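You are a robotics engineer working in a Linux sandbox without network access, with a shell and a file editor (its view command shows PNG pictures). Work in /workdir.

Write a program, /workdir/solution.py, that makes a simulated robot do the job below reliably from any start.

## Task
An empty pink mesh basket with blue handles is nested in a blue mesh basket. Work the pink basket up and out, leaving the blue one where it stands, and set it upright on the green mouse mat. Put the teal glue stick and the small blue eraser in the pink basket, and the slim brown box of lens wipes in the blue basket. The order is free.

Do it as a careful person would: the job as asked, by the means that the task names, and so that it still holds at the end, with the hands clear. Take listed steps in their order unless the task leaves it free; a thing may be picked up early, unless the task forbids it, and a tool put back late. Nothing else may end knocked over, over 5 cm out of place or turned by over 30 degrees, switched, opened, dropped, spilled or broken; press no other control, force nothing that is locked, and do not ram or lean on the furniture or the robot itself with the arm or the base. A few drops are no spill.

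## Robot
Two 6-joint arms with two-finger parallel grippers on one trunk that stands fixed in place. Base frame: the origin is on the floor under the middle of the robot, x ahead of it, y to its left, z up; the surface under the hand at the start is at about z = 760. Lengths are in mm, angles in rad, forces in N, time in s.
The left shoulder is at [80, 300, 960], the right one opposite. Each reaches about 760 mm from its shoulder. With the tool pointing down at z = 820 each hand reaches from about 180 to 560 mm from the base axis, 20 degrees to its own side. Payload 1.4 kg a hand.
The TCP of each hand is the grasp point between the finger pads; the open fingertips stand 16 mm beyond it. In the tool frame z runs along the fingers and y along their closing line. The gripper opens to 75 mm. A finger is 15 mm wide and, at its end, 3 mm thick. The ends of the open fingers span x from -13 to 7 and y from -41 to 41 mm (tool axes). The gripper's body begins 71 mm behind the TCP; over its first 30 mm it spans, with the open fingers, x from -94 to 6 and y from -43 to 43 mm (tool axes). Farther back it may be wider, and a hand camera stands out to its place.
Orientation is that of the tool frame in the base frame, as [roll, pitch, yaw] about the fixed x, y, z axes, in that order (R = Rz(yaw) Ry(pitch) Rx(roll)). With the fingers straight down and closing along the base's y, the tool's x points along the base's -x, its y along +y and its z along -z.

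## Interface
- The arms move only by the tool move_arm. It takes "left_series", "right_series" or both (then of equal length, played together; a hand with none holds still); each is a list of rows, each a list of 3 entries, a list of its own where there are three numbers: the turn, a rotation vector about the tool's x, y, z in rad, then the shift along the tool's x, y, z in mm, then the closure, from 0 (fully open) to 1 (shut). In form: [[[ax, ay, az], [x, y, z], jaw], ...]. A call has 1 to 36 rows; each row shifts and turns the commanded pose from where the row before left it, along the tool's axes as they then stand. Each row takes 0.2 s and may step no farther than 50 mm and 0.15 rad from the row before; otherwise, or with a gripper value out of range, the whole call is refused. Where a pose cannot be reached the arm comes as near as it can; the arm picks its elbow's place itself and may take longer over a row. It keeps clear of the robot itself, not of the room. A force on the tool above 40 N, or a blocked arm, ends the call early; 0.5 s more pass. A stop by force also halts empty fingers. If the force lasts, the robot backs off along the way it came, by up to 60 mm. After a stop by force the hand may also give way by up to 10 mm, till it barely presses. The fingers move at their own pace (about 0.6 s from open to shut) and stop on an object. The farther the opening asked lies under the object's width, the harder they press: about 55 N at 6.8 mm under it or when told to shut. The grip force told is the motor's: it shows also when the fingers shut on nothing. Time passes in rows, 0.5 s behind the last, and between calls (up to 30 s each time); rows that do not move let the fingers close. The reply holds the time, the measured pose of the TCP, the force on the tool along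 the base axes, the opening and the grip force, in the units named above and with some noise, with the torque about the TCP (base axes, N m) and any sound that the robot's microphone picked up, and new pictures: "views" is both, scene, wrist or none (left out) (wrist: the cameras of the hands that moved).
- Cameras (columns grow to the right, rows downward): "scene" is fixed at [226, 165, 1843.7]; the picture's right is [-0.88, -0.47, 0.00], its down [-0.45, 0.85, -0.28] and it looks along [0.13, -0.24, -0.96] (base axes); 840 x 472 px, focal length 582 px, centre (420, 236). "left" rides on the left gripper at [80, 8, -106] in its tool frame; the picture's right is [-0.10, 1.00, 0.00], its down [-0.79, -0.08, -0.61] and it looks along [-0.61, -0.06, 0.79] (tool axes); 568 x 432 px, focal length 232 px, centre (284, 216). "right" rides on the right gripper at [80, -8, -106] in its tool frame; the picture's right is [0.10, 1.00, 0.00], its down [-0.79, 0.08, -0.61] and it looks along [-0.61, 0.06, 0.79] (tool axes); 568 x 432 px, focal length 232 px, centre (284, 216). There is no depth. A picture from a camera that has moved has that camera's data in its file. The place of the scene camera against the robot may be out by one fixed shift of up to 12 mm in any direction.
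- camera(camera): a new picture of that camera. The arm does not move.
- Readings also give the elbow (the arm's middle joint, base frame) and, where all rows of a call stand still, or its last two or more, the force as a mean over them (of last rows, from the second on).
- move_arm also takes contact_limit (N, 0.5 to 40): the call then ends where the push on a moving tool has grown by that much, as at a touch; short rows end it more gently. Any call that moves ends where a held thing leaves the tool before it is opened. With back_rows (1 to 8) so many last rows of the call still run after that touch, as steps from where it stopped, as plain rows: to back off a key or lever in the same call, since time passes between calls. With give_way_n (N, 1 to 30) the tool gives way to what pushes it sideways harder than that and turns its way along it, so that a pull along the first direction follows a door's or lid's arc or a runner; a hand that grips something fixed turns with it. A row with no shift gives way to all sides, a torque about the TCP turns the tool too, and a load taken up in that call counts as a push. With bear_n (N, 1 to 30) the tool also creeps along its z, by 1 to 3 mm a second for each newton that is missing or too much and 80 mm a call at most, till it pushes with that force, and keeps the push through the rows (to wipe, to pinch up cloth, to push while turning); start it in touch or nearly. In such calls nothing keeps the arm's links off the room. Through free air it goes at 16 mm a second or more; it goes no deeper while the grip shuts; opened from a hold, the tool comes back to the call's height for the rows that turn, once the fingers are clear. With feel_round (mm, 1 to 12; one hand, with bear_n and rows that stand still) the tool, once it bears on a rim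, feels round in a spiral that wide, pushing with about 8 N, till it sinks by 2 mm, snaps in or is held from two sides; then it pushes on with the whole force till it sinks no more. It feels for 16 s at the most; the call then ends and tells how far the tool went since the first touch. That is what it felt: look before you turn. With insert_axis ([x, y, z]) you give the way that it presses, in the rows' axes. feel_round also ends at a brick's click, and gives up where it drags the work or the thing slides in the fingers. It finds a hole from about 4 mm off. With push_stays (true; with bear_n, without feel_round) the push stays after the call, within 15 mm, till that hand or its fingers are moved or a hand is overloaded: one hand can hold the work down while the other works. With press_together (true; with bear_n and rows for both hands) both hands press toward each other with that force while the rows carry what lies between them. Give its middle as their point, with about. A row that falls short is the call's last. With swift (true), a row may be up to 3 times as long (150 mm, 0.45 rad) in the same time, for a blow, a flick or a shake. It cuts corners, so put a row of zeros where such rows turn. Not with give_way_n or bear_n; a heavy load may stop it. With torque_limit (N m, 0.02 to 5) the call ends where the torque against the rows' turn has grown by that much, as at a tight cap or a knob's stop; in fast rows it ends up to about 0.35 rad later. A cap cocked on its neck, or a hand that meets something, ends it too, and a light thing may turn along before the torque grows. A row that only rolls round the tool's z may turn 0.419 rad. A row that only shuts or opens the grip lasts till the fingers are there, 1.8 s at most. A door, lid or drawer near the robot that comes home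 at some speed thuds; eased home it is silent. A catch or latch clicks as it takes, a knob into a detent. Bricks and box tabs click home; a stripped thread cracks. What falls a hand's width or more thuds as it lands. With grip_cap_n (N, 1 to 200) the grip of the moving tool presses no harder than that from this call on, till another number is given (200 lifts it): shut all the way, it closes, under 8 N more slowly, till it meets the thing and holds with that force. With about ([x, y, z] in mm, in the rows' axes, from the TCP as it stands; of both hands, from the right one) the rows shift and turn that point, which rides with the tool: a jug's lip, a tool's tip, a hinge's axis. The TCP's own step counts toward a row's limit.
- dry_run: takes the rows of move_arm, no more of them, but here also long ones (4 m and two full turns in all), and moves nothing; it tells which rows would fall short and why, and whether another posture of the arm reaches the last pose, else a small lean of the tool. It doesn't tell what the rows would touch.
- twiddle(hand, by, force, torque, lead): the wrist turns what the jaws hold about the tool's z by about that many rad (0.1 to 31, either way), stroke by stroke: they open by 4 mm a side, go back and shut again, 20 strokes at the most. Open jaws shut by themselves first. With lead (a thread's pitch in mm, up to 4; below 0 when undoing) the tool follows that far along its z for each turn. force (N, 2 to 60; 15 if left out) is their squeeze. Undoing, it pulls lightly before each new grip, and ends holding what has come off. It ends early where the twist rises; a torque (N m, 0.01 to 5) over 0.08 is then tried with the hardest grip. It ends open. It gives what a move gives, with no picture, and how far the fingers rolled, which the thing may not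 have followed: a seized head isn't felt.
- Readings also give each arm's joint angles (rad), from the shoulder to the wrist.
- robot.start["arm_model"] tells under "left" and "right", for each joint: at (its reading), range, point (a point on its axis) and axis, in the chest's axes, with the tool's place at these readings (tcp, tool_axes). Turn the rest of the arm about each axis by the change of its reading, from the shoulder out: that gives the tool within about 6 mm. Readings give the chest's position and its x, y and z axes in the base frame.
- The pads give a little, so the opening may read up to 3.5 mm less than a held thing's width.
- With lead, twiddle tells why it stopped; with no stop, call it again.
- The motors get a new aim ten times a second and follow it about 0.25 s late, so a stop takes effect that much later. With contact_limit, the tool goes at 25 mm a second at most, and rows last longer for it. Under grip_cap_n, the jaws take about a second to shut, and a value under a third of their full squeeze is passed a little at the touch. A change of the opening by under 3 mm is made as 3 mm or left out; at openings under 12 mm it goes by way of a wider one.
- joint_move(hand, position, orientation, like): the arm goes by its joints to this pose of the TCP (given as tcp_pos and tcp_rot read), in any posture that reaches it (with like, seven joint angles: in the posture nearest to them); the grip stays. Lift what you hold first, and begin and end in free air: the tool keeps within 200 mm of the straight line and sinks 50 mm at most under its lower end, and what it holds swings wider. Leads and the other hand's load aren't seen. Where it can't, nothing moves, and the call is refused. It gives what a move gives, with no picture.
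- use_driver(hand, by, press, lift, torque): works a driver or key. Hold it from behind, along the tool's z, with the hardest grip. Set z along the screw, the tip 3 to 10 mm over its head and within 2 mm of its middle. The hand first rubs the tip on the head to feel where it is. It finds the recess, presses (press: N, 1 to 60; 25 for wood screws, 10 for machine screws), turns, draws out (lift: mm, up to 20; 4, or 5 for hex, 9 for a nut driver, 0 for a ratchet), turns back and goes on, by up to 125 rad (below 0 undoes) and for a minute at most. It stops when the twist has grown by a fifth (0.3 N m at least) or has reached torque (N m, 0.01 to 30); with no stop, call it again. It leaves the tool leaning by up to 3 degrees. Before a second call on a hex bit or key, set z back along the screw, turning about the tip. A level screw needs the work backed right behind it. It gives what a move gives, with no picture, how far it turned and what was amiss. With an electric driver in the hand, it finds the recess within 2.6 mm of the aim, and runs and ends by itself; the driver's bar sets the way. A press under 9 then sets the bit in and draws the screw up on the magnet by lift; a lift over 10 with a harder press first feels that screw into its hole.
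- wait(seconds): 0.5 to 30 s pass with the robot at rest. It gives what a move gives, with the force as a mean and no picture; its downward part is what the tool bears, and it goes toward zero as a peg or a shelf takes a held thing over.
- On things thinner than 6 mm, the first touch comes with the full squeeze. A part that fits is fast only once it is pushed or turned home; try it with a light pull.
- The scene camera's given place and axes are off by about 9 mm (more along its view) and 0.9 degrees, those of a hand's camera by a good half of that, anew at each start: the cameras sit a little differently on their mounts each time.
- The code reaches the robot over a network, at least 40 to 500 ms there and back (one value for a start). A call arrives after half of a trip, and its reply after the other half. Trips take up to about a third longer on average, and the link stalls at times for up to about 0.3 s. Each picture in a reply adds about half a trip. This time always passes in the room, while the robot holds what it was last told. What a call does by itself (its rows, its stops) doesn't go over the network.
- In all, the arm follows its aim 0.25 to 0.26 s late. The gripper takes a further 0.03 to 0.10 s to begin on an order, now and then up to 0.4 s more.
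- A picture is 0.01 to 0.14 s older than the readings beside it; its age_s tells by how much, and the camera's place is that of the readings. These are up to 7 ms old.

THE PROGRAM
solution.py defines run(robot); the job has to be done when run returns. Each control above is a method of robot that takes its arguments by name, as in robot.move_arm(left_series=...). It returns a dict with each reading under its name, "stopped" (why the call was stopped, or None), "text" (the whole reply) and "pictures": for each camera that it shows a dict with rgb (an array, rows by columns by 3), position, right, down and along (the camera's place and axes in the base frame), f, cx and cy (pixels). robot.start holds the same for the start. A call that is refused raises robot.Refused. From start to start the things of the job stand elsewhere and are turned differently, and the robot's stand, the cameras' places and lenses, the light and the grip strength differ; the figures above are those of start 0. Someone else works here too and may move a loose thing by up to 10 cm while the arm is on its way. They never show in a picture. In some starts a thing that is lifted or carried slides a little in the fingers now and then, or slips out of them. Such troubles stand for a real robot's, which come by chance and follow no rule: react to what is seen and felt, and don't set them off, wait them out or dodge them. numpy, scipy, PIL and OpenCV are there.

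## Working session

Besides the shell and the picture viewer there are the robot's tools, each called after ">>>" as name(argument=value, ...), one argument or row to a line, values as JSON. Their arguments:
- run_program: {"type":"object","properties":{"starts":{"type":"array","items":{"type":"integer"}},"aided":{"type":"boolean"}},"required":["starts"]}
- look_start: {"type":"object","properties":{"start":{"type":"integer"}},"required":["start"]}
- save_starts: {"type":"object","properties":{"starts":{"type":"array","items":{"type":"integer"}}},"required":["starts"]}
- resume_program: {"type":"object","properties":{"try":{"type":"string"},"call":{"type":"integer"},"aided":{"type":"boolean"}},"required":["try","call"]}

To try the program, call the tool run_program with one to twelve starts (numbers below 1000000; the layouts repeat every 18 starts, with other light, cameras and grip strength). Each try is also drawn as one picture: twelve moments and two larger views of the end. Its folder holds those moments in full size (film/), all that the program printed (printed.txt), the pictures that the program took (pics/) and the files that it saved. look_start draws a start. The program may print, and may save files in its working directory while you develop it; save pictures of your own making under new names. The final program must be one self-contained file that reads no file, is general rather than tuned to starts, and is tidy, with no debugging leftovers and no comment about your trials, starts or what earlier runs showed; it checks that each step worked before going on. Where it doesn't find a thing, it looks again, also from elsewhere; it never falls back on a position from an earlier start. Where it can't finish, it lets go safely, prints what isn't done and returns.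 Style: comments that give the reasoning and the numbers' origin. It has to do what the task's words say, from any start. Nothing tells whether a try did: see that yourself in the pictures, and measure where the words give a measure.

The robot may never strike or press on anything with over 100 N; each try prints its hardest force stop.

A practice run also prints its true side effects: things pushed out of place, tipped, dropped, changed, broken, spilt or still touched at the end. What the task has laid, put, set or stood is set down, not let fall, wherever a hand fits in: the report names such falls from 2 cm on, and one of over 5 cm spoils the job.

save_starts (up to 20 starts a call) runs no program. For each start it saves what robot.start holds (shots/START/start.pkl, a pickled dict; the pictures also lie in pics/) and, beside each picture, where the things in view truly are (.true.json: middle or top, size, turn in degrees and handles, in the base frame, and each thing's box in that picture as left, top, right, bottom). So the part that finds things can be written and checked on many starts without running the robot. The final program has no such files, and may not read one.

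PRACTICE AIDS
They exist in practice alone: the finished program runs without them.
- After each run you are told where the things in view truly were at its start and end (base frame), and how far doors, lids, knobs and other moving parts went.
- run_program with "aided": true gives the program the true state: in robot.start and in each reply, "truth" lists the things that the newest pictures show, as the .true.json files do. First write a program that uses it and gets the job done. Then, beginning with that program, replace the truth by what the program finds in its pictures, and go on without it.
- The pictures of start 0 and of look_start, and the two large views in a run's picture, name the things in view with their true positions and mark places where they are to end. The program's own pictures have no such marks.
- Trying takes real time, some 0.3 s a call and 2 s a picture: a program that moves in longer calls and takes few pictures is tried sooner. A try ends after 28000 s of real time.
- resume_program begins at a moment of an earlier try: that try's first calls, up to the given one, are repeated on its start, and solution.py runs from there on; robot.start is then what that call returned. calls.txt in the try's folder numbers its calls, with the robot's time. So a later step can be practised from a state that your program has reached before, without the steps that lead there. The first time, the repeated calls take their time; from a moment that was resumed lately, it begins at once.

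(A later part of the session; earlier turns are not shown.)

```bash
cd /workdir/dev && cat p1_geom.py p2_arm.py
```

```text
"""Lift the pink basket out of the blue one, set it on the mat, and sort three things into the two.

The scene camera gives a first map. The hands sit degrees off their readings, so every picture of a
hand's camera is used twice: the outlines of the things correct the map, and they correct the arm's
joint readings (a Kalman filter holds both). Grips and places are chosen by reach and by the room
that they leave round the hand. Every step is checked, and is done again from a new look if it failed.

Lengths are in mm and angles in rad; a pose is a 4 x 4 matrix in the base frame.
"""
from collections import Counter
from itertools import product

import cv2
import numpy as np
from scipy.linalg import block_diag
from scipy.ndimage import map_coordinates
from scipy.spatial.transform import Rotation

X, Y, Z = np.eye(3)
DEG = np.pi / 180
DESK = 760.0  # height of the desk, from the task


class Setback(Exception):
    """A step did not work out; the text tells why."""


# ---------------------------------------------------------------- geometry

def turn(vector):
    return cv2.Rodrigues(np.asarray(vector, float))[0]


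def turn_of(matrix):
    return Rotation.from_matrix(matrix).as_rotvec()


def pose(position=(0, 0, 0), axes=np.eye(3)):
    T = np.eye(4)
    T[:3, :3], T[:3, 3] = axes, position
    return T


def apply(T, points):
    return points @ T[:3, :3].T + T[:3, 3]


def shifted(T, shift):
    return pose(T[:3, 3] + shift, T[:3, :3])


def nudged(T, step):
    """T after a step: a shift (three numbers), then a turn about T's own origin (three more)."""
    return pose(T[:3, 3] + step[:3], turn(step[3:]) @ T[:3, :3])


def step_between(A, B):
    return np.r_[B[:3, 3] - A[:3, 3], turn_of(B[:3, :3] @ A[:3, :3].T)]


def distance(A, B):
    return np.linalg.norm(A[:3, 3] - B[:3, 3])


def angle(A, B):
    return np.arccos(np.clip((np.sum(A[:3, :3] * B[:3, :3]) - 1) / 2, -1, 1))


def heading_of(direction):
    return np.arctan2(direction[1], direction[0])


def variances(shift, tilt):
    """Covariance of a step from the standard deviations of its shift and its turn."""
    return np.diag(np.r_[np.ones(3) * shift, np.ones(3) * tilt] ** 2)


def ring(length, width, radius, z):
    """Points round a level rectangle with rounded corners, also along its straight sides."""
    corners = []
    for quarter, (sx, sy) in enumerate([(1, 1), (-1, 1), (-1, -1), (1, -1)]):
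        for a in np.linspace(0, 90 * DEG, 6 if radius > 2 else 2) + quarter * 90 * DEG:
            corners.append([sx * (length / 2 - radius) + radius * np.cos(a),
                            sy * (width / 2 - radius) + radius * np.sin(a), z])
    corners = np.array(corners)
    return np.vstack([np.linspace(a, b, 1 + int(np.linalg.norm(b - a) / 20), endpoint=False)
                      for a, b in zip(corners, np.roll(corners, -1, 0))])


def beyond_box(points, half):
    """Signed distance of points from a box (or a rectangle) about the origin."""
    over = np.abs(points) - half
    return np.linalg.norm(np.maximum(over, 0), axis=-1) + np.minimum(over.max(axis=-1), 0)


# ---------------------------------------------------------------- the things

class Thing:
    """What a thing looks like, how it can lie, and where it is believed to be (pose, or None)."""
    size = None       # along its own x (the longest), y and z
    colour = None     # mask that gives its outline
    hallmark = None   # mask that tells it from the other things
    good_fit = 0.6    # share of its visible outline that a picture has to bear out
    inner = None      # a basket that is nested in it
    gaps = None       # how much wider than the thing the fingers open on the way in and on the way out

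    def __init__(self, name, hulls, rests):
        self.name = name
        self.hulls = hulls    # convex point sets; together they make its coloured part
        self.body = np.vstack(hulls)
        self.rests = rests    # poses in which it can lie on a level surface at z = 0
        self.pose = None

    def top_pose(self):
        """Pose of what a hand would lift from here."""
        return shifted(self.pose, Z * Basket.NESTING) if self.inner else self.pose

    def openings(self, hold):
        """The fingers' opening before a grip and after it."""
        return self.width(hold) + np.array(self.gaps)

    def stands(self, T):
        return abs(T[2, 0]) > 0.7

    def lowest(self, T):
        return apply(T, self.body)[:, 2].min()

    def rest_at(self, T):
        """The one of its rests that is most like T."""
        return max(self.rests, key=lambda rest: rest[2, :3] @ T[2, :3])


class Mat(Thing):
    size, colour, hallmark = np.array([250., 199., 2.]), "green", "green"
    FLOOR = 2.0   # height of the face that things stand on

    def __init__(self):
        super().__init__("green mouse mat", [ring(*self.size[:2], 13.5, self.FLOOR)], [pose()])

    def holds(self, T, margin=0):
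        return beyond_box(apply(np.linalg.inv(self.pose), T[:3, 3])[:2], self.size[:2] / 2) < -margin


class Basket(Thing):
    """A basket, alone or with another nested in it. The origin is the middle of its underside."""
    # Measured on the baskets: over the folded handles, and between the middles of their 6 mm bars.
    size, RIM = np.array([166., 128., 85.]), np.array([160., 122.])
    FLOOR, WALL_HEIGHT, NESTING = 3.0, 79.0, 40.0
    MOUTH = ring(*RIM - 6, 18, 82)
    colour = "basket"
    good_fit = 0.5   # the desk shows through the slats, which breaks up the outline
    squeeze = 25     # N; holds the basket level by one wall
    gaps = 45, 37    # wide, so that no finger catches under a handle

    def __init__(self, name, hallmark, foot):
        self.foot = np.array(foot)
        walls = np.vstack([ring(*self.foot, 9.3, 0), ring(157.4, 119.4, 20, 76)])
        rim = np.vstack([ring(*self.size[:2] - 2 * inset, 24.7 - inset, z)
                         for inset, z in ((2, 76), (0, 82), (1.5, self.size[2]))])
        super().__init__(name, [walls, rim], [pose()])
        self.hallmark = self.own_hallmark = hallmark
        self.body = np.vstack([self.body] + [ring(*self.foot * share, 1, 0) for share in (0.1, 0.4, 0.7)])

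    def width(self, hold):
        return 3.0   # what a pinched wall with its handle reads

    def nest(self, inner):
        """From now on this basket is seen with another one in it, or (None) alone."""
        self.inner, self.hallmark = inner, (inner or self).own_hallmark
        self.hulls = self.hulls[:2] + ([hull + Z * self.NESTING for hull in inner.hulls] if inner else [])

    def half_at(self, height):
        """Half the length and width between the middles of the sloping walls."""
        share = np.clip(height / self.WALL_HEIGHT, 0, 1)[..., None]
        return ((1 - share) * (self.foot - 2.5) + share * self.RIM) / 2

    def depth_within(self, points):
        """How far points lie inside the walls, measured level; below zero outside."""
        local = apply(np.linalg.inv(self.pose), points)
        radius = np.interp(local[..., 2], [0, self.WALL_HEIGHT], [8, 21])   # of the corners
        return radius - beyond_box(local[..., :2], self.half_at(local[..., 2]) - radius[..., None])

    def room(self, points):
        """Distance of points from the walls, from within or from without; 3 mm is half the rim's width."""
        above = points[..., 2] - self.pose[2, 3] - self.size[2] + 3
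        return np.min([np.hypot(self.depth_within(points - Z * rise), np.maximum(above - rise, 0)) - 3
                       for rise in ([0, self.NESTING] if self.inner else [0])], axis=0)

    def holds(self, T, margin=0):
        return T[2, 3] < self.pose[2, 3] + self.WALL_HEIGHT and self.depth_within(T[:3, 3]) > margin


class Item(Thing):
    """A small thing that the fingers take across its length. The origin is its middle."""
    gaps = 22, 7   # narrow on the way out, where the fingers' outer sides pass a basket's handles

    def __init__(self, name, size, colour, squeeze, shares=False):
        self.size, self.colour, self.hallmark = np.array(size), colour, colour
        self.squeeze = squeeze   # N
        self.shares = shares     # another thing is to follow it into its basket
        length, width, height = size
        block = np.vstack([ring(length, width, 1, z) for z in (-height / 2, height / 2)])
        super().__init__(name, [block], [pose(Z * height / 2), pose(Z * width / 2, turn(X * 90 * DEG))])

    def width(self, hold):
        """Its width between the fingers, for its pose in tool axes."""
        return self.size[np.argmax(np.abs(hold[1, :3]))]

    def room(self, points):
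        return beyond_box(apply(np.linalg.inv(self.pose), points), self.size / 2)


class Stick(Item):
    """The glue stick. Only its teal cap, the last 38 mm along its x, stands out from the desk."""
    gaps = 22, 14   # a brush of a finger would tip it over

    def __init__(self):
        super().__init__("glue stick", (97., 24., 24.), "teal", 15)
        upright = pose(Z * 48.5, turn(-Y * 90 * DEG))

        def part(*heights):
            return apply(np.linalg.inv(upright), np.vstack([ring(24, 24, 12, z) for z in heights]))

        self.hulls, self.body = [part(59, 96)], part(0, 24, 48, 72, 97)
        self.rests = [upright, pose(Z * 12)]

    def room(self, points):
        local = apply(np.linalg.inv(self.pose), points)
        along, out = local[..., 0], np.hypot(local[..., 1], local[..., 2])
        return beyond_box(np.stack([along, out], -1), self.size[:2] / 2)


# ---------------------------------------------------------------- the arms

FULL_OPENING = 75.0
FRICTION = np.array([0.18, 0.66, 0.42, 0.34, 0.26, 0.22]) * DEG   # how far each joint's reading trails its aim
TIP = np.array([0., 0., 16.])   # middle between the fingers' ends, in tool axes
# A finger is a wedge: straight on the camera's side (x = 7), flaring on the other. Rows of tool z,
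# x of the back edge and thickness, measured in pictures that one hand took of the other.
FINGER = [(16, -9, 3), (4, -27, 5), (-8, -45, 8), (-20, -63, 14), (-32, -85, 21), (-45, -90, 27),
          (-58, -92, 27), (-70, -92, 27)]
HAND_BODY = np.vstack(
    [ring(100, 100, 1, z) - X * 44 for z in (-72, -86, -100)]             # the rail
    + [ring(70, 70, 35, z) - X * 44 for z in (-120, -150, -180)]          # the motor
    + [ring(w, w, w / 2, z) + X * 80 for w, z in ((16, -88), (40, -106))]   # the camera
    + [np.linspace([0, y, -99], [70, y, -99], 8) for y in (-10, 0, 10)])    # its stalk


def hand_points(opening):
    """Points on the hand's surface, in tool axes."""
    fingers = [[x, side * (opening / 2 + y), z]
               for z, back, thickness in FINGER for x in np.linspace(7, back, 2 - back // 12)
               for side in (-1, 1) for y in (0, thickness)]
    return np.vstack([fingers, HAND_BODY])


def hand_at(tip, heading, pitch, roll=0.0):
    """Tool pose with the fingers' ends at tip, leaning ahead along the heading (away from the
    camera) by pitch and to the heading's left by roll."""
    axes = turn(Z * heading) @ turn(X * roll) @ turn(-Y * pitch) @ np.diag([-1., 1., -1.])
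    return pose(tip - axes @ TIP, axes)


class Arm:
    """One arm. Poses and postures that go in and out are true ones, as far as the errors are known."""

    def __init__(self, robot, side):
        self.robot, self.side = robot, side
        start = robot.start
        model = start["arm_model"][side]
        chest = pose(start["chest position"], np.transpose(start["chest axes"]))
        self.joints = [i for i, axis in enumerate(model["axis"]) if any(axis)]
        axes = np.array(model["axis"])[self.joints] @ chest[:3, :3].T
        self.axes = axes / np.linalg.norm(axes, axis=1, keepdims=True)
        self.pivots = apply(chest, np.array(model["point"])[self.joints])
        self.home_q = np.array(model["at"])[self.joints]
        self.home = chest @ pose(model["tcp"], turn(turn_of(np.transpose(model["tool_axes"]))))
        # Stay 0.08 rad off the stops, and keep the elbow bent (it is straight at a reading of 0.24).
        self.limits = np.array(model["range"])[self.joints] + [0.08, -0.08]
        self.limits[2, 0] = 0.55
        # What the readings get wrong: each joint's zero and its scale, and a step of the tool besides.
        self.errors = np.zeros((3, 6))
        self.offsets, self.scales, self.slack = self.errors
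        self.lead = np.zeros(6)   # how far the joints' aims are ahead, for friction
        self.jaw = 0.0
        self.load = None   # the held thing
        self.hold = None   # its pose in tool axes
        self.note(start)
        self.mount = np.linalg.inv(self.read) @ camera_pose(start["pictures"][side])

    def note(self, reply):
        tilt = Rotation.from_euler("xyz", reply[self.side + "_tcp_rot"]).as_matrix()
        self.read = pose(reply[self.side + "_tcp_pos"], tilt)
        self.q = np.array(reply[self.side + "_joint angles"])[self.joints]
        self.opening = reply[self.side + "_opening"]

    def chain(self, q):
        """Tool pose at these joint angles, and the step it takes for a turn of each joint."""
        T, axes, pivots = np.eye(4), [], []
        for axis, pivot, change in zip(self.axes, self.pivots, q - self.home_q):
            axes.append(T[:3, :3] @ axis)
            pivots.append(apply(T, pivot))
            swing = turn(axis * change)
            T = T @ pose(pivot - swing @ pivot, swing)
        T = T @ self.home
        return T, np.vstack([np.cross(axes, T[:3, 3] - np.array(pivots)).T, np.transpose(axes)])

    def true_angles(self, readings):
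        return readings + self.offsets + self.scales * (readings - self.home_q)

    def readings(self, posture):
        return self.home_q + (posture - self.offsets - self.home_q) / (1 + self.scales)

    @property
    def posture(self):
        return self.true_angles(self.q)

    @property
    def tool(self):
        error = step_between(self.chain(self.q)[0], self.chain(self.posture)[0])
        return nudged(self.read, error + self.slack)

    def rates(self):
        """The tool's step for a change of each of the errors."""
        by_joint = self.chain(self.posture)[1]
        return np.c_[by_joint, by_joint * (self.q - self.home_q), np.eye(6)]

    def bearing(self, point):
        return heading_of(point - self.pivots[0])

    def twist(self, T):
        """How far a tool pose is turned from the direction in which the arm reaches out."""
        return (heading_of(-T[:3, 0]) - self.bearing(T[:3, 3]) + np.pi) % (2 * np.pi) - np.pi

    def strain(self, T):
        """A cost for a tool pose: the nearer arm, with its wrist straight, is the steadier one."""
        return abs(self.twist(T)) + np.linalg.norm(T[:2, 3] - self.pivots[0, :2]) / 50

    def solve(self, T):
        """Posture that gives a tool pose (damped least squares), or None."""
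        T = nudged(T, -self.slack)
        # Begin with the arm turned to the point and the wrist rolled to the heading.
        q = self.home_q.copy()
        q[0], q[5] = self.bearing(T[:3, 3]) * self.axes[0, 2], self.twist(T) * self.axes[5, 2]
        weight = np.array([1, 1, 1, 200, 200, 200])   # a turn counts like a shift at the wrist's length
        for _ in range(15):
            q = np.clip(q, *self.true_angles(self.limits.T))
            now, rates = self.chain(q)
            miss, rates = step_between(now, T) * weight, rates * weight[:, None]
            if np.linalg.norm(miss) < 0.3:
                return q
            change = np.linalg.solve(rates.T @ rates + 50 * np.eye(6), rates.T @ miss)
            q = q + change * min(1, 0.4 / np.abs(change).max())
        return None

    def within_reach(self, T, lean=40 * DEG):
        """T, or T with the fingers leaning outward just enough to reach it; None if that fails."""
        outward = turn(Z * self.bearing(T[:3, 3])) @ -Y
        for tilt in np.arange(0, lean + DEG, 4 * DEG):
            leaning = nudged(T, np.r_[0, 0, 0, outward * tilt])
            if self.solve(leaning) is not None:
                return leaning
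        return None

    def posture_for(self, T):
        T = self.within_reach(T)
        if T is None:
            raise Setback(f"the {self.side} hand can't reach a place on its way")
        return self.solve(T)

    def command(self, rows, **options):
        try:
            reply = self.robot.move_arm(**{self.side + "_series": rows}, **options)
        except self.robot.Refused as refusal:
            raise Setback(f"a move was refused: {refusal}") from refusal
        self.note(reply)
        dev_move(self, rows, options, reply)  #DEV
        return reply["stopped"]

    def play(self, postures, pace):
        """Run through postures at pace mm a row; tell whether the robot stopped early.

        The rows begin where the tool is, not where it was told to be, so a move also takes back what
        the soft joints have left over from the last one. Where a joint turns round, its aim first
        crosses the band in which friction holds it; else the tool would swerve by some 5 mm."""
        aims, last = [self.q + self.lead], self.q
        for q in self.readings(np.array(postures)):
            self.lead = np.where(np.abs(q - last) > 0.05 * DEG, FRICTION * np.sign(q - last), self.lead)
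            aims += [last + self.lead, q + self.lead]
            last = q
        rows = []
        for a, b in zip(aims, aims[1:]):
            reach = np.linalg.norm(self.chain((a + b) / 2)[1][:3] @ (b - a))
            count = int(np.ceil(max(reach / pace, np.abs(b - a).sum() / 0.14)))   # a row may turn 0.15
            poses = [self.chain(between)[0] for between in np.linspace(a, b, count + 1)]
            for A, B in zip(poses, poses[1:]):
                step = np.linalg.inv(A) @ B
                rows.append([turn_of(step[:3, :3]).tolist(), step[:3, 3].tolist(), self.jaw])
        stopped = any(self.command(rows[i:i + 36]) for i in range(0, len(rows), 36))
        if self.load and not self.grips(self.load, self.hold):
            lost, self.load = self.load, None
            lost.pose = None
            raise Setback(f"the {lost.name} slipped out of the fingers")
        return stopped

    def line(self, T, pace):
        """Move the tool along a straight line; tell whether the robot stopped early."""
        goal = self.within_reach(T)
        start = self.tool
        step = step_between(start, T if goal is None else goal)
        shares = np.linspace(0, 1, 2 + int(np.linalg.norm(step[:3]) / 25))[1:]
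        return self.play([self.posture_for(nudged(start, step * s)) for s in shares], pace)

    def go(self, T, pace=15, within=8):
        """Move straight to T, and correct what friction leaves."""
        for _ in range(3):
            if self.line(T, pace):
                raise Setback(f"the {self.side} hand ran into something")
            if distance(self.tool, T) < within:
                return

    def lower(self, T, tries=2):
        """Come down slowly to T or to a touch, and end without pressing.

        Friction swings the force readings by up to 20 N, so they don't tell of a light touch. The
        height does: in free air a stage ends within 4 mm of its aim. The arm is soft, about 0.5 N
        a mm, so a stage that meets something presses on it lightly."""
        for height in (90, 55, 22) + (0,) * tries:
            stage = shifted(T, Z * height)
            if height and self.tool[2, 3] < stage[2, 3] + 10:
                continue
            stopped = self.line(stage, 6 if height else 4)
            short = self.tool[2, 3] - stage[2, 3]
            if stopped or short > 10 or distance(self.tool, T) < 3:
                break
        if short > 2 and not stopped:
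            self.command([[[0, 0, 0], (self.read[2, :3] * min(short, 45)).tolist(), self.jaw]])

    def set_jaw(self, opening, **options):
        self.jaw = float(np.clip(1 - opening / FULL_OPENING, 0, 1))
        self.command([[[0, 0, 0], [0, 0, 0], self.jaw]] * 3, **options)

    def grips(self, thing, hold):
        """Does the opening fit the thing? It may read 3.5 mm less than what is held; empty, it reads 0."""
        return max(0.8, thing.width(hold) - 6) < self.opening < thing.width(hold) + 8

    def points(self):
        """Points on the hand and on what it holds, in tool axes."""
        hand = hand_points(self.opening)
        return np.vstack([hand, apply(self.hold, self.load.body)]) if self.load else hand
```

```bash
cd /workdir/dev && cat p4_job.py p5_run.py
```

```text
# ---------------------------------------------------------------- choosing grips and places

ENOUGH = 15.0   # room round the hand beyond which more is no gain; errors are about 3 mm
TIGHT = 3.0     # least room with which a move is planned
ABOVE = 45.0    # height over a grip from which the last look is taken; the fingers are still clear


def grips_on(thing):
    """(cost, tool pose) of the ways to take a thing; a cost of 1 is worth 1 mm of room."""
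    T = thing.pose
    if isinstance(thing, Basket):
        # Pinch a wall of the top basket 25 mm under the rim, with the fingers along its slope. The
        # long walls carry the handles' hinges, so the short ones come first.
        top, basket, depth = thing.top_pose(), thing.inner or thing, thing.size[2] - 25
        for axis, side, way, pitch in product((0, 1), (-1, 1), (-1, 1), (20, 28, 36, 44)):
            slope = np.arctan((basket.RIM - basket.foot)[axis] / 2 / basket.WALL_HEIGHT)
            outward = side * top[:3, axis]
            tip = top[:3, 3] + outward * basket.half_at(np.array(depth))[axis] + Z * depth
            yield 8 * axis + (pitch - 20) / 8, hand_at(tip, heading_of(outward) + way * 90 * DEG,
                                                       pitch * DEG, way * slope)
    elif thing.stands(T):
        # Take the top 28 mm. At 30 degrees the wedge of the finger points straight down.
        for heading, pitch in product(range(0, 360, 15), (30, 22, 38)):
            yield abs(pitch - 30) / 4, hand_at(T[:3, 3] + Z * (thing.size[0] / 2 - 28), heading * DEG, pitch * DEG)
    else:
        # At 22 degrees both the fingers' flare and the camera clear the rim when set into a basket.
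        for way, along, pitch, roll in product((1, -1), (0, -0.18, 0.18), (22, 15, 30, 38), (0, -9, 9)):
            tool = hand_at(T[:3, 3] + T[:3, 0] * along * thing.size[0], heading_of(way * T[:3, 0]),
                           pitch * DEG, roll * DEG)
            tips = apply(tool, hand_points(thing.openings(np.linalg.inv(tool) @ T)[0]))[:, 2].min()
            cost = abs(pitch - 22) / 5 + abs(roll) / 2 + abs(along) * thing.size[0] / 4
            yield cost, shifted(tool, Z * (thing.lowest(T) + 3 - tips))


def spots_on(target, thing):
    """(cost, x, y) of the spots for a thing's middle, in the target's axes."""
    if isinstance(target, Mat):
        # 24 mm off the middle, the whole foot is still well on the mat. The hands reach best into a
        # basket that stands toward the robot.
        best = -24 * target.pose[0, :2]
        return [(np.linalg.norm(spot - best) / 6, *spot) for spot in product(range(-24, 25, 12), repeat=2)]
    spots = product((0, -7, 7, -14, 14, -22, 22, -30, 30, -38, 38), (0, -8, 8, -16, 16))
    # The eraser keeps out of the middle, which leaves the other end for the glue stick.
    return [(np.hypot(x, y) / 30 + thing.shares * max(0, 16 - abs(x)) / 2, x, y) for x, y in spots]


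def clouds(tools, points):
    """The points in tool axes, at each of several tool poses."""
    tools = np.asarray(tools)
    return points @ tools[:, :3, :3].transpose(0, 2, 1) + tools[:, None, :3, 3]


class Planner:
    def __init__(self, world):
        self.world = world

    def room(self, tools, points, ignored):
        """Least room for the points on the way straight down to each tool pose."""
        cloud = clouds(tools, points)
        return np.min([self.world.room(cloud + Z * rise, ignored) for rise in (0, 25, 55)], axis=0)

    def grips(self, thing, ignored=()):
        """(merit, arm, tool pose) of the grips that have room, the best first."""
        costs, tools = zip(*grips_on(thing))
        hand = hand_points(thing.openings(np.linalg.inv(tools[0]) @ thing.pose)[0])
        rooms = self.room(tools, hand, [thing, *ignored])
        merits = np.minimum(rooms, ENOUGH) - costs
        options = [(merit - arm.strain(tool), arm, tool) for merit, room, tool in zip(merits, rooms, tools)
                   for arm in self.world.arms if room > TIGHT]
        return sorted(options, key=lambda option: -option[0])

    def place(self, arm, thing, rest, hold, target, ignored=(), like=None):
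        """(merit, tool pose) of the best way to set a held thing down on the target, or None.
        With no target, that is on a free spot of the desk. The hand keeps the turn of the pose
        like, unless another one is clearly better."""
        base, spots = (target.pose @ pose(Z * target.FLOOR), spots_on(target, thing)) if target else self.free_spots()
        is_basket, ignored = isinstance(thing, Basket), [thing, *ignored]
        candidates = list(product(range(0, 360, 90 if is_basket else 30), spots))
        tools = np.array([base @ pose([x, y, 0], turn(Z * yaw * DEG)) @ rest @ np.linalg.inv(hold)
                          for yaw, (_, x, y) in candidates])
        costs = np.array([spot[0] + arm.strain(tool) for (_, spot), tool in zip(candidates, tools)])
        if like is not None:
            costs += [angle(tool, like) / (20 * DEG) for tool in tools]
        load = clouds(tools, apply(hold, thing.body))
        rooms = self.world.room(load, ignored)
        if isinstance(target, Basket):   # the load may come 5 mm closer to the walls, whose slope guides it
            rooms = np.minimum(self.world.room(load, ignored + [target]), target.depth_within(load).min(axis=1) + 5)
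        # Outside the baskets, keep wider of other things: the hand has yet to get at them.
        merits = np.minimum(rooms / (1 if isinstance(target, Basket) else 3 if target else 6), ENOUGH) - costs
        hand = hand_points(thing.openings(hold)[1])
        least = 0 if arm.load else TIGHT   # the true grip may leave a little less room than the planned one
        # A flat thing may come down a little aslant, where the arm can't hold it level.
        lean = 0 if is_basket or thing.stands(rest) else 16 * DEG
        best, misses = (-np.inf, None), Counter()
        for i in np.argsort(-merits):
            yaw = candidates[i][0]
            if merits[i] < best[0] or rooms[i] < least or misses[yaw] > 3:
                continue
            if self.room(tools[i:i + 1], hand, ignored)[0] < max(least, best[0] + costs[i]):
                continue
            tool = arm.within_reach(tools[i], lean)
            if tool is None:
                misses[yaw] += 1
                continue
            tool = shifted(tool, Z * (base[2, 3] - thing.lowest(tool @ hold)))
            room = self.room([tool], hand, ignored)[0]
            merit = min(merits[i], room - costs[i]) - angle(tool, tools[i]) / (3 * DEG)
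            if room > least and merit > best[0]:
                best = merit, tool
        return None if best[1] is None else best

    def free_spots(self):
        """A base pose and spots on the bare desk, in the strip where the things were seen to stand."""
        xs = [thing.pose[0, 3] for thing in self.world.known(Item, Basket)]
        base = pose([(min(xs) + max(xs)) / 2, 0, DESK])
        spots = [(0, x, y) for x, y in product(np.linspace(-0.5, 0.5, 4) * np.ptp(xs), range(-450, 451, 50))]
        return base, [spot for spot in spots if not any(
            other.holds(shifted(base, [*spot[1:], 0])) for other in self.world.known(Mat, Basket))]

    def transfer(self, thing, target, ignored=()):
        """(arm, tool pose) of the best grip with which the thing can also be set down, or None."""
        top, T, options, placeless = thing.inner or thing, thing.top_pose(), [], Counter()
        for merit, arm, tool in self.grips(thing, ignored):
            # Three good grips of each arm are compared; ten with no place to go to rule an arm out.
            if sum(arm is option[1] for option in options) == 3 or placeless[arm] == 10:
                continue
            if arm.solve(tool) is not None and arm.solve(shifted(tool, Z * ABOVE)) is not None:
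                place = self.place(arm, top, top.rest_at(T), np.linalg.inv(tool) @ T, target, ignored)
                if place:
                    options.append((merit + place[0], arm, tool))
                else:
                    placeless[arm] += 1
        dev_plan(thing, options)  #DEV
        return max(options, key=lambda option: option[0])[1:] if options else None


# ---------------------------------------------------------------- the job

class Job:
    def __init__(self, robot):
        self.arms = [Arm(robot, side) for side in ("right", "left")]
        # Sizes are measured on the things. The carton gets the lightest grip.
        self.mat = Mat()
        self.blue = Basket("blue basket", "slate", foot=(128., 89.))
        self.pink = Basket("pink basket", "pink", foot=(123., 78.5))
        self.blue.nest(self.pink)
        box = Item("box of lens wipes", (112., 36., 17.), "brown", squeeze=10)
        eraser = Item("eraser", (56., 27., 16.), "blue", squeeze=15, shares=True)
        stick = Stick()
        # In this order: the eraser needs the hand deep in the basket, where the stick would be in its way.
        self.goals = {self.pink: self.mat, eraser: self.pink, stick: self.pink, box: self.blue}
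        self.world = World(robot, self.arms, [self.mat, self.blue, self.pink, box, eraser, stick])
        self.planner = Planner(self.world)

    # ---- getting about

    def clear(self, arm, T):
        """T, raised till the hand and its load pass 20 mm over the tallest thing: the nested
        baskets, later the glue stick on a basket's floor."""
        level = DESK + (124 if self.blue.inner else 102) + 20
        return shifted(T, Z * max(0, level - apply(T, arm.points())[:, 2].min()))

    def rise(self, arm, pace=10):
        if distance(self.clear(arm, arm.tool), arm.tool) > 8:
            arm.go(self.clear(arm, arm.tool), pace)

    def swing(self, arm, T):
        """Go up and across to the clear height over T. Turning the joints evenly keeps the wrist
        within its range and the hand off the robot."""
        self.rise(arm)
        path = np.linspace(arm.posture, arm.posture_for(self.clear(arm, T)), 6)[1:]
        if arm.play([arm.posture_for(self.clear(arm, arm.chain(q)[0])) for q in path], 25):
            raise Setback(f"the {arm.side} hand ran into something")

    def park(self, *arms):
        """Swing arms outward, out of the other one's way and out of the scene camera's view."""
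        for arm in arms:
            outward = np.sign(arm.pivots[0, 1])
            T = hand_at(np.array([200, 600 * outward, DESK + 160]), 65 * DEG * outward, 10 * DEG)
            if distance(arm.tool, self.clear(arm, T)) > 60:
                self.swing(arm, T)

    def travel(self, arm, T):
        self.park(*(other for other in self.arms if other is not arm))
        self.swing(arm, T)

    # ---- looking

    def look(self, arm):
        return self.world.observe(self.world.view(arm))

    def survey(self):
        """Map everything anew with the scene camera."""
        self.park(*self.arms)
        view = self.world.view()
        if self.pink.pose is None and self.blue.pose is not None \
                and self.world.shows_inside(view, self.blue, self.pink):
            self.blue.nest(self.pink)   # it has slipped back
        self.world.observe(view)

    def source(self, thing):
        """What stands for a thing on the map: the nested baskets are seen as one."""
        return self.blue if thing is self.blue.inner else thing

    def find(self, thing):
        """Seek a thing with the scene camera, then with the hands: in the baskets and over the desk."""
        if self.source(thing).pose is None:
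            self.survey()
        spots = [basket.pose[:2, 3] + X[:2] * 20 for basket in self.world.known(Basket) if isinstance(thing, Item)]
        # A hand's picture covers about 230 by 500 mm of the desk from this height.
        for x, y in spots + [(330, 400), (470, 400), (470, 130), (330, 130),
                             (330, -130), (470, -130), (470, -400), (330, -400)]:
            if self.source(thing).pose is not None:
                return
            arm = min(self.arms, key=lambda arm: abs(arm.pivots[0, 1] - y))
            tip = np.array([x, y, DESK + 160])
            self.travel(arm, hand_at(tip, arm.bearing(tip), 25 * DEG))
            self.look(arm)
        if self.source(thing).pose is None:
            raise Setback(f"the {thing.name} was not found")

    # ---- handling

    def pick(self, arm, thing, tool):
        """Take a thing (of nested baskets, the inner one) at the planned tool pose and lift it."""
        grip, hold = np.linalg.inv(thing.pose) @ tool, np.linalg.inv(tool) @ thing.top_pose()
        opening = thing.openings(hold)[0]
        self.travel(arm, shifted(tool, Z * ABOVE) @ pose([20, 0, -60]))   # from here the camera sees all of it
        arm.set_jaw(opening)
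        # Look, move over the thing and look again, till hand and thing are in line.
        for _ in range(4):
            if thing not in self.look(arm):
                thing.pose = None
                raise Setback(f"the {thing.name} is not where it was")
            planned, tool = tool, thing.pose @ grip
            if distance(tool, planned) > 60 or angle(tool, planned) > 15 * DEG \
                    or self.planner.room([tool], hand_points(opening), [thing])[0] < TIGHT - 2:
                raise Setback(f"things lie otherwise than planned round the {thing.name}")
            if distance(arm.tool, shifted(tool, Z * ABOVE)) < 13:
                break
            arm.go(shifted(tool, Z * ABOVE))
        dev_note('descend', arm, tool)  #DEV
        arm.lower(tool)
        dev_note('at grip', arm, tool, look=self.world)  #DEV
        if distance(arm.tool, tool) > 9:
            raise Setback(f"the fingers were stopped on their way round the {thing.name}")
        top = thing.inner or thing
        arm.set_jaw(0, grip_cap_n=top.squeeze)
        if not arm.grips(top, hold):
            arm.set_jaw(opening)
            raise Setback(f"the fingers did not close on the {top.name}")
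        # Closing centres the thing between the fingers; along them it stays where it was.
        hold[[0, 2], 3] = (np.linalg.inv(arm.tool) @ thing.top_pose())[[0, 2], 3]
        arm.load, arm.hold, top.pose = top, hold, None
        if thing.inner:
            self.unnest(arm, thing)
        else:
            self.rise(arm, pace=6)
        dev_note('lifted', arm, tool, look=self.world)  #DEV

    def unnest(self, arm, outer):
        """Draw the held basket straight out. If the outer one isn't seen to stay, put it back in."""
        inner, seat = arm.load, arm.tool
        outer.nest(None)
        self.rise(arm, pace=4)
        top = arm.tool
        for back in (0, 30):   # a second look from farther back, where the load hides less
            arm.go(shifted(top, turn(Z * heading_of(top[:3, 0])) @ X * back))
            if outer in self.look(arm):
                return
        arm.go(top, within=4)
        arm.lower(shifted(seat, Z * -3), tries=1)
        outer.nest(inner)
        arm.load = None
        arm.set_jaw(inner.openings(arm.hold)[1])
        raise Setback(f"the {outer.name} was not seen to stay behind")

    def put(self, arm, rest, target, ignored=()):
        """Set the held thing down on the target (None: on the bare desk) and check that it is there."""
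        thing, tool, looked_from, sought = arm.load, arm.tool, None, target is None
        for _ in range(7):
            plan = self.planner.place(arm, thing, rest, arm.hold, target, ignored, like=tool)
            if plan is None:
                raise Setback(f"there is no room to set the {thing.name} down")
            tool = plan[1]
            dev_note('place', arm, tool)  #DEV
            if looked_from is None or distance(tool, looked_from) > 35 or angle(tool, looked_from) > 35 * DEG:
                self.travel(arm, tool)
                arm.go(self.clear(arm, tool))
                looked_from = tool
                if target not in self.look(arm) and not sought:   # someone may have moved it
                    looked_from, sought, target.pose = None, True, None
                    self.find(target)
                continue
            arm.go(self.clear(arm, tool), within=5)
            arm.lower(shifted(tool, Z * -5), tries=1)   # by as much as the floor's height may be off
            dev_note('down', arm, tool, look=self.world)  #DEV
            # The thing may have slid 15 mm down in the fingers, or may rest on an ignored one.
            if arm.tool[2, 3] < tool[2, 3] + 15 + sum(other.size[2] for other in ignored):
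                self.release(arm, rest)
                if thing not in self.look(arm):
                    thing.pose = None
                return
            looked_from = None   # it met something above the floor: go up and look again
        raise Setback(f"the {thing.name} did not get down to its place")

    def release(self, arm, rest):
        thing, T = arm.load, arm.tool @ arm.hold
        arm.load = None
        yaw = heading_of((T @ np.linalg.inv(rest))[:3, 0])
        self.world.put(thing, pose(self.world.ground(T[:3, 3], thing), turn(Z * yaw)) @ rest)
        arm.set_jaw(thing.openings(arm.hold)[1])
        self.rise(arm, pace=8)

    def move(self, thing, target):
        """Bring a thing to its target; or, if something is in the way, put that aside."""
        self.find(thing)
        self.find(target)
        if self.is_done(thing):
            return
        source, ignored = self.source(thing), []
        plan = self.planner.transfer(source, target)
        for other in self.world.known(Item):
            if plan or other is thing or not self.planner.transfer(source, target, [other]):
                continue
            if self.is_done(other) and not other.stands(other.pose):   # the thing may lie on it in the basket
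                ignored, plan = [other], self.planner.transfer(source, target, [other])
            elif aside := self.planner.transfer(other, None):
                source, target, plan = other, None, aside
        if plan is None:
            raise Setback(f"no grip was found for the {thing.name}")
        arm, rest = plan[0], source.rest_at(source.pose)
        try:
            self.pick(arm, source, plan[1])
            self.put(arm, rest, target, ignored)
        finally:
            if arm.load:
                self.let_go(arm, rest)

    def let_go(self, arm, rest):
        """Get rid of a load without dropping it: on a free spot, or else straight down."""
        try:
            self.put(arm, rest, None)
        except Setback:
            if arm.load:
                arm.lower(shifted(arm.tool, Z * (DESK - 5 - arm.load.lowest(arm.tool @ arm.hold))))
                self.release(arm, rest)

    # ---- the whole

    def is_done(self, thing):
        target = self.goals[thing]
        if thing.pose is None or target.pose is None:
            return False
        return target.holds(thing.pose, thing.foot[1] / 2 if target is self.mat else 0)

    def work(self):
        """Work on the first open goal till a fresh survey shows none; six setbacks end a goal."""
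        setbacks, surveyed = Counter(), False
        self.survey()
        for _ in range(40):
            # Nothing can be sorted while the baskets are nested.
            open_goals = [thing for thing in self.goals if not self.is_done(thing) and setbacks[thing] < 6
                          and (thing is self.pink or not self.blue.inner)]
            if not open_goals and surveyed:
                return
            surveyed = False
            try:
                if open_goals:
                    dlog('MOVE', open_goals[0].name)  #DEV
                    self.move(open_goals[0], self.goals[open_goals[0]])
                else:
                    self.survey()
                    surveyed = True
            except Setback as setback:
                print(f"Setback: {setback}.")
                dlog('SETBACK', setback)  #DEV
                setbacks.update(open_goals[:1])


def run(robot):
    job = Job(robot)
    try:
        job.work()
    except (Setback, robot.Refused) as trouble:
        print(f"Gave up: {trouble}")
    for thing, target in job.goals.items():
        if not job.is_done(thing):
            print(f"Not done: the {thing.name} is not known to be on or in the {target.name}.")
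```

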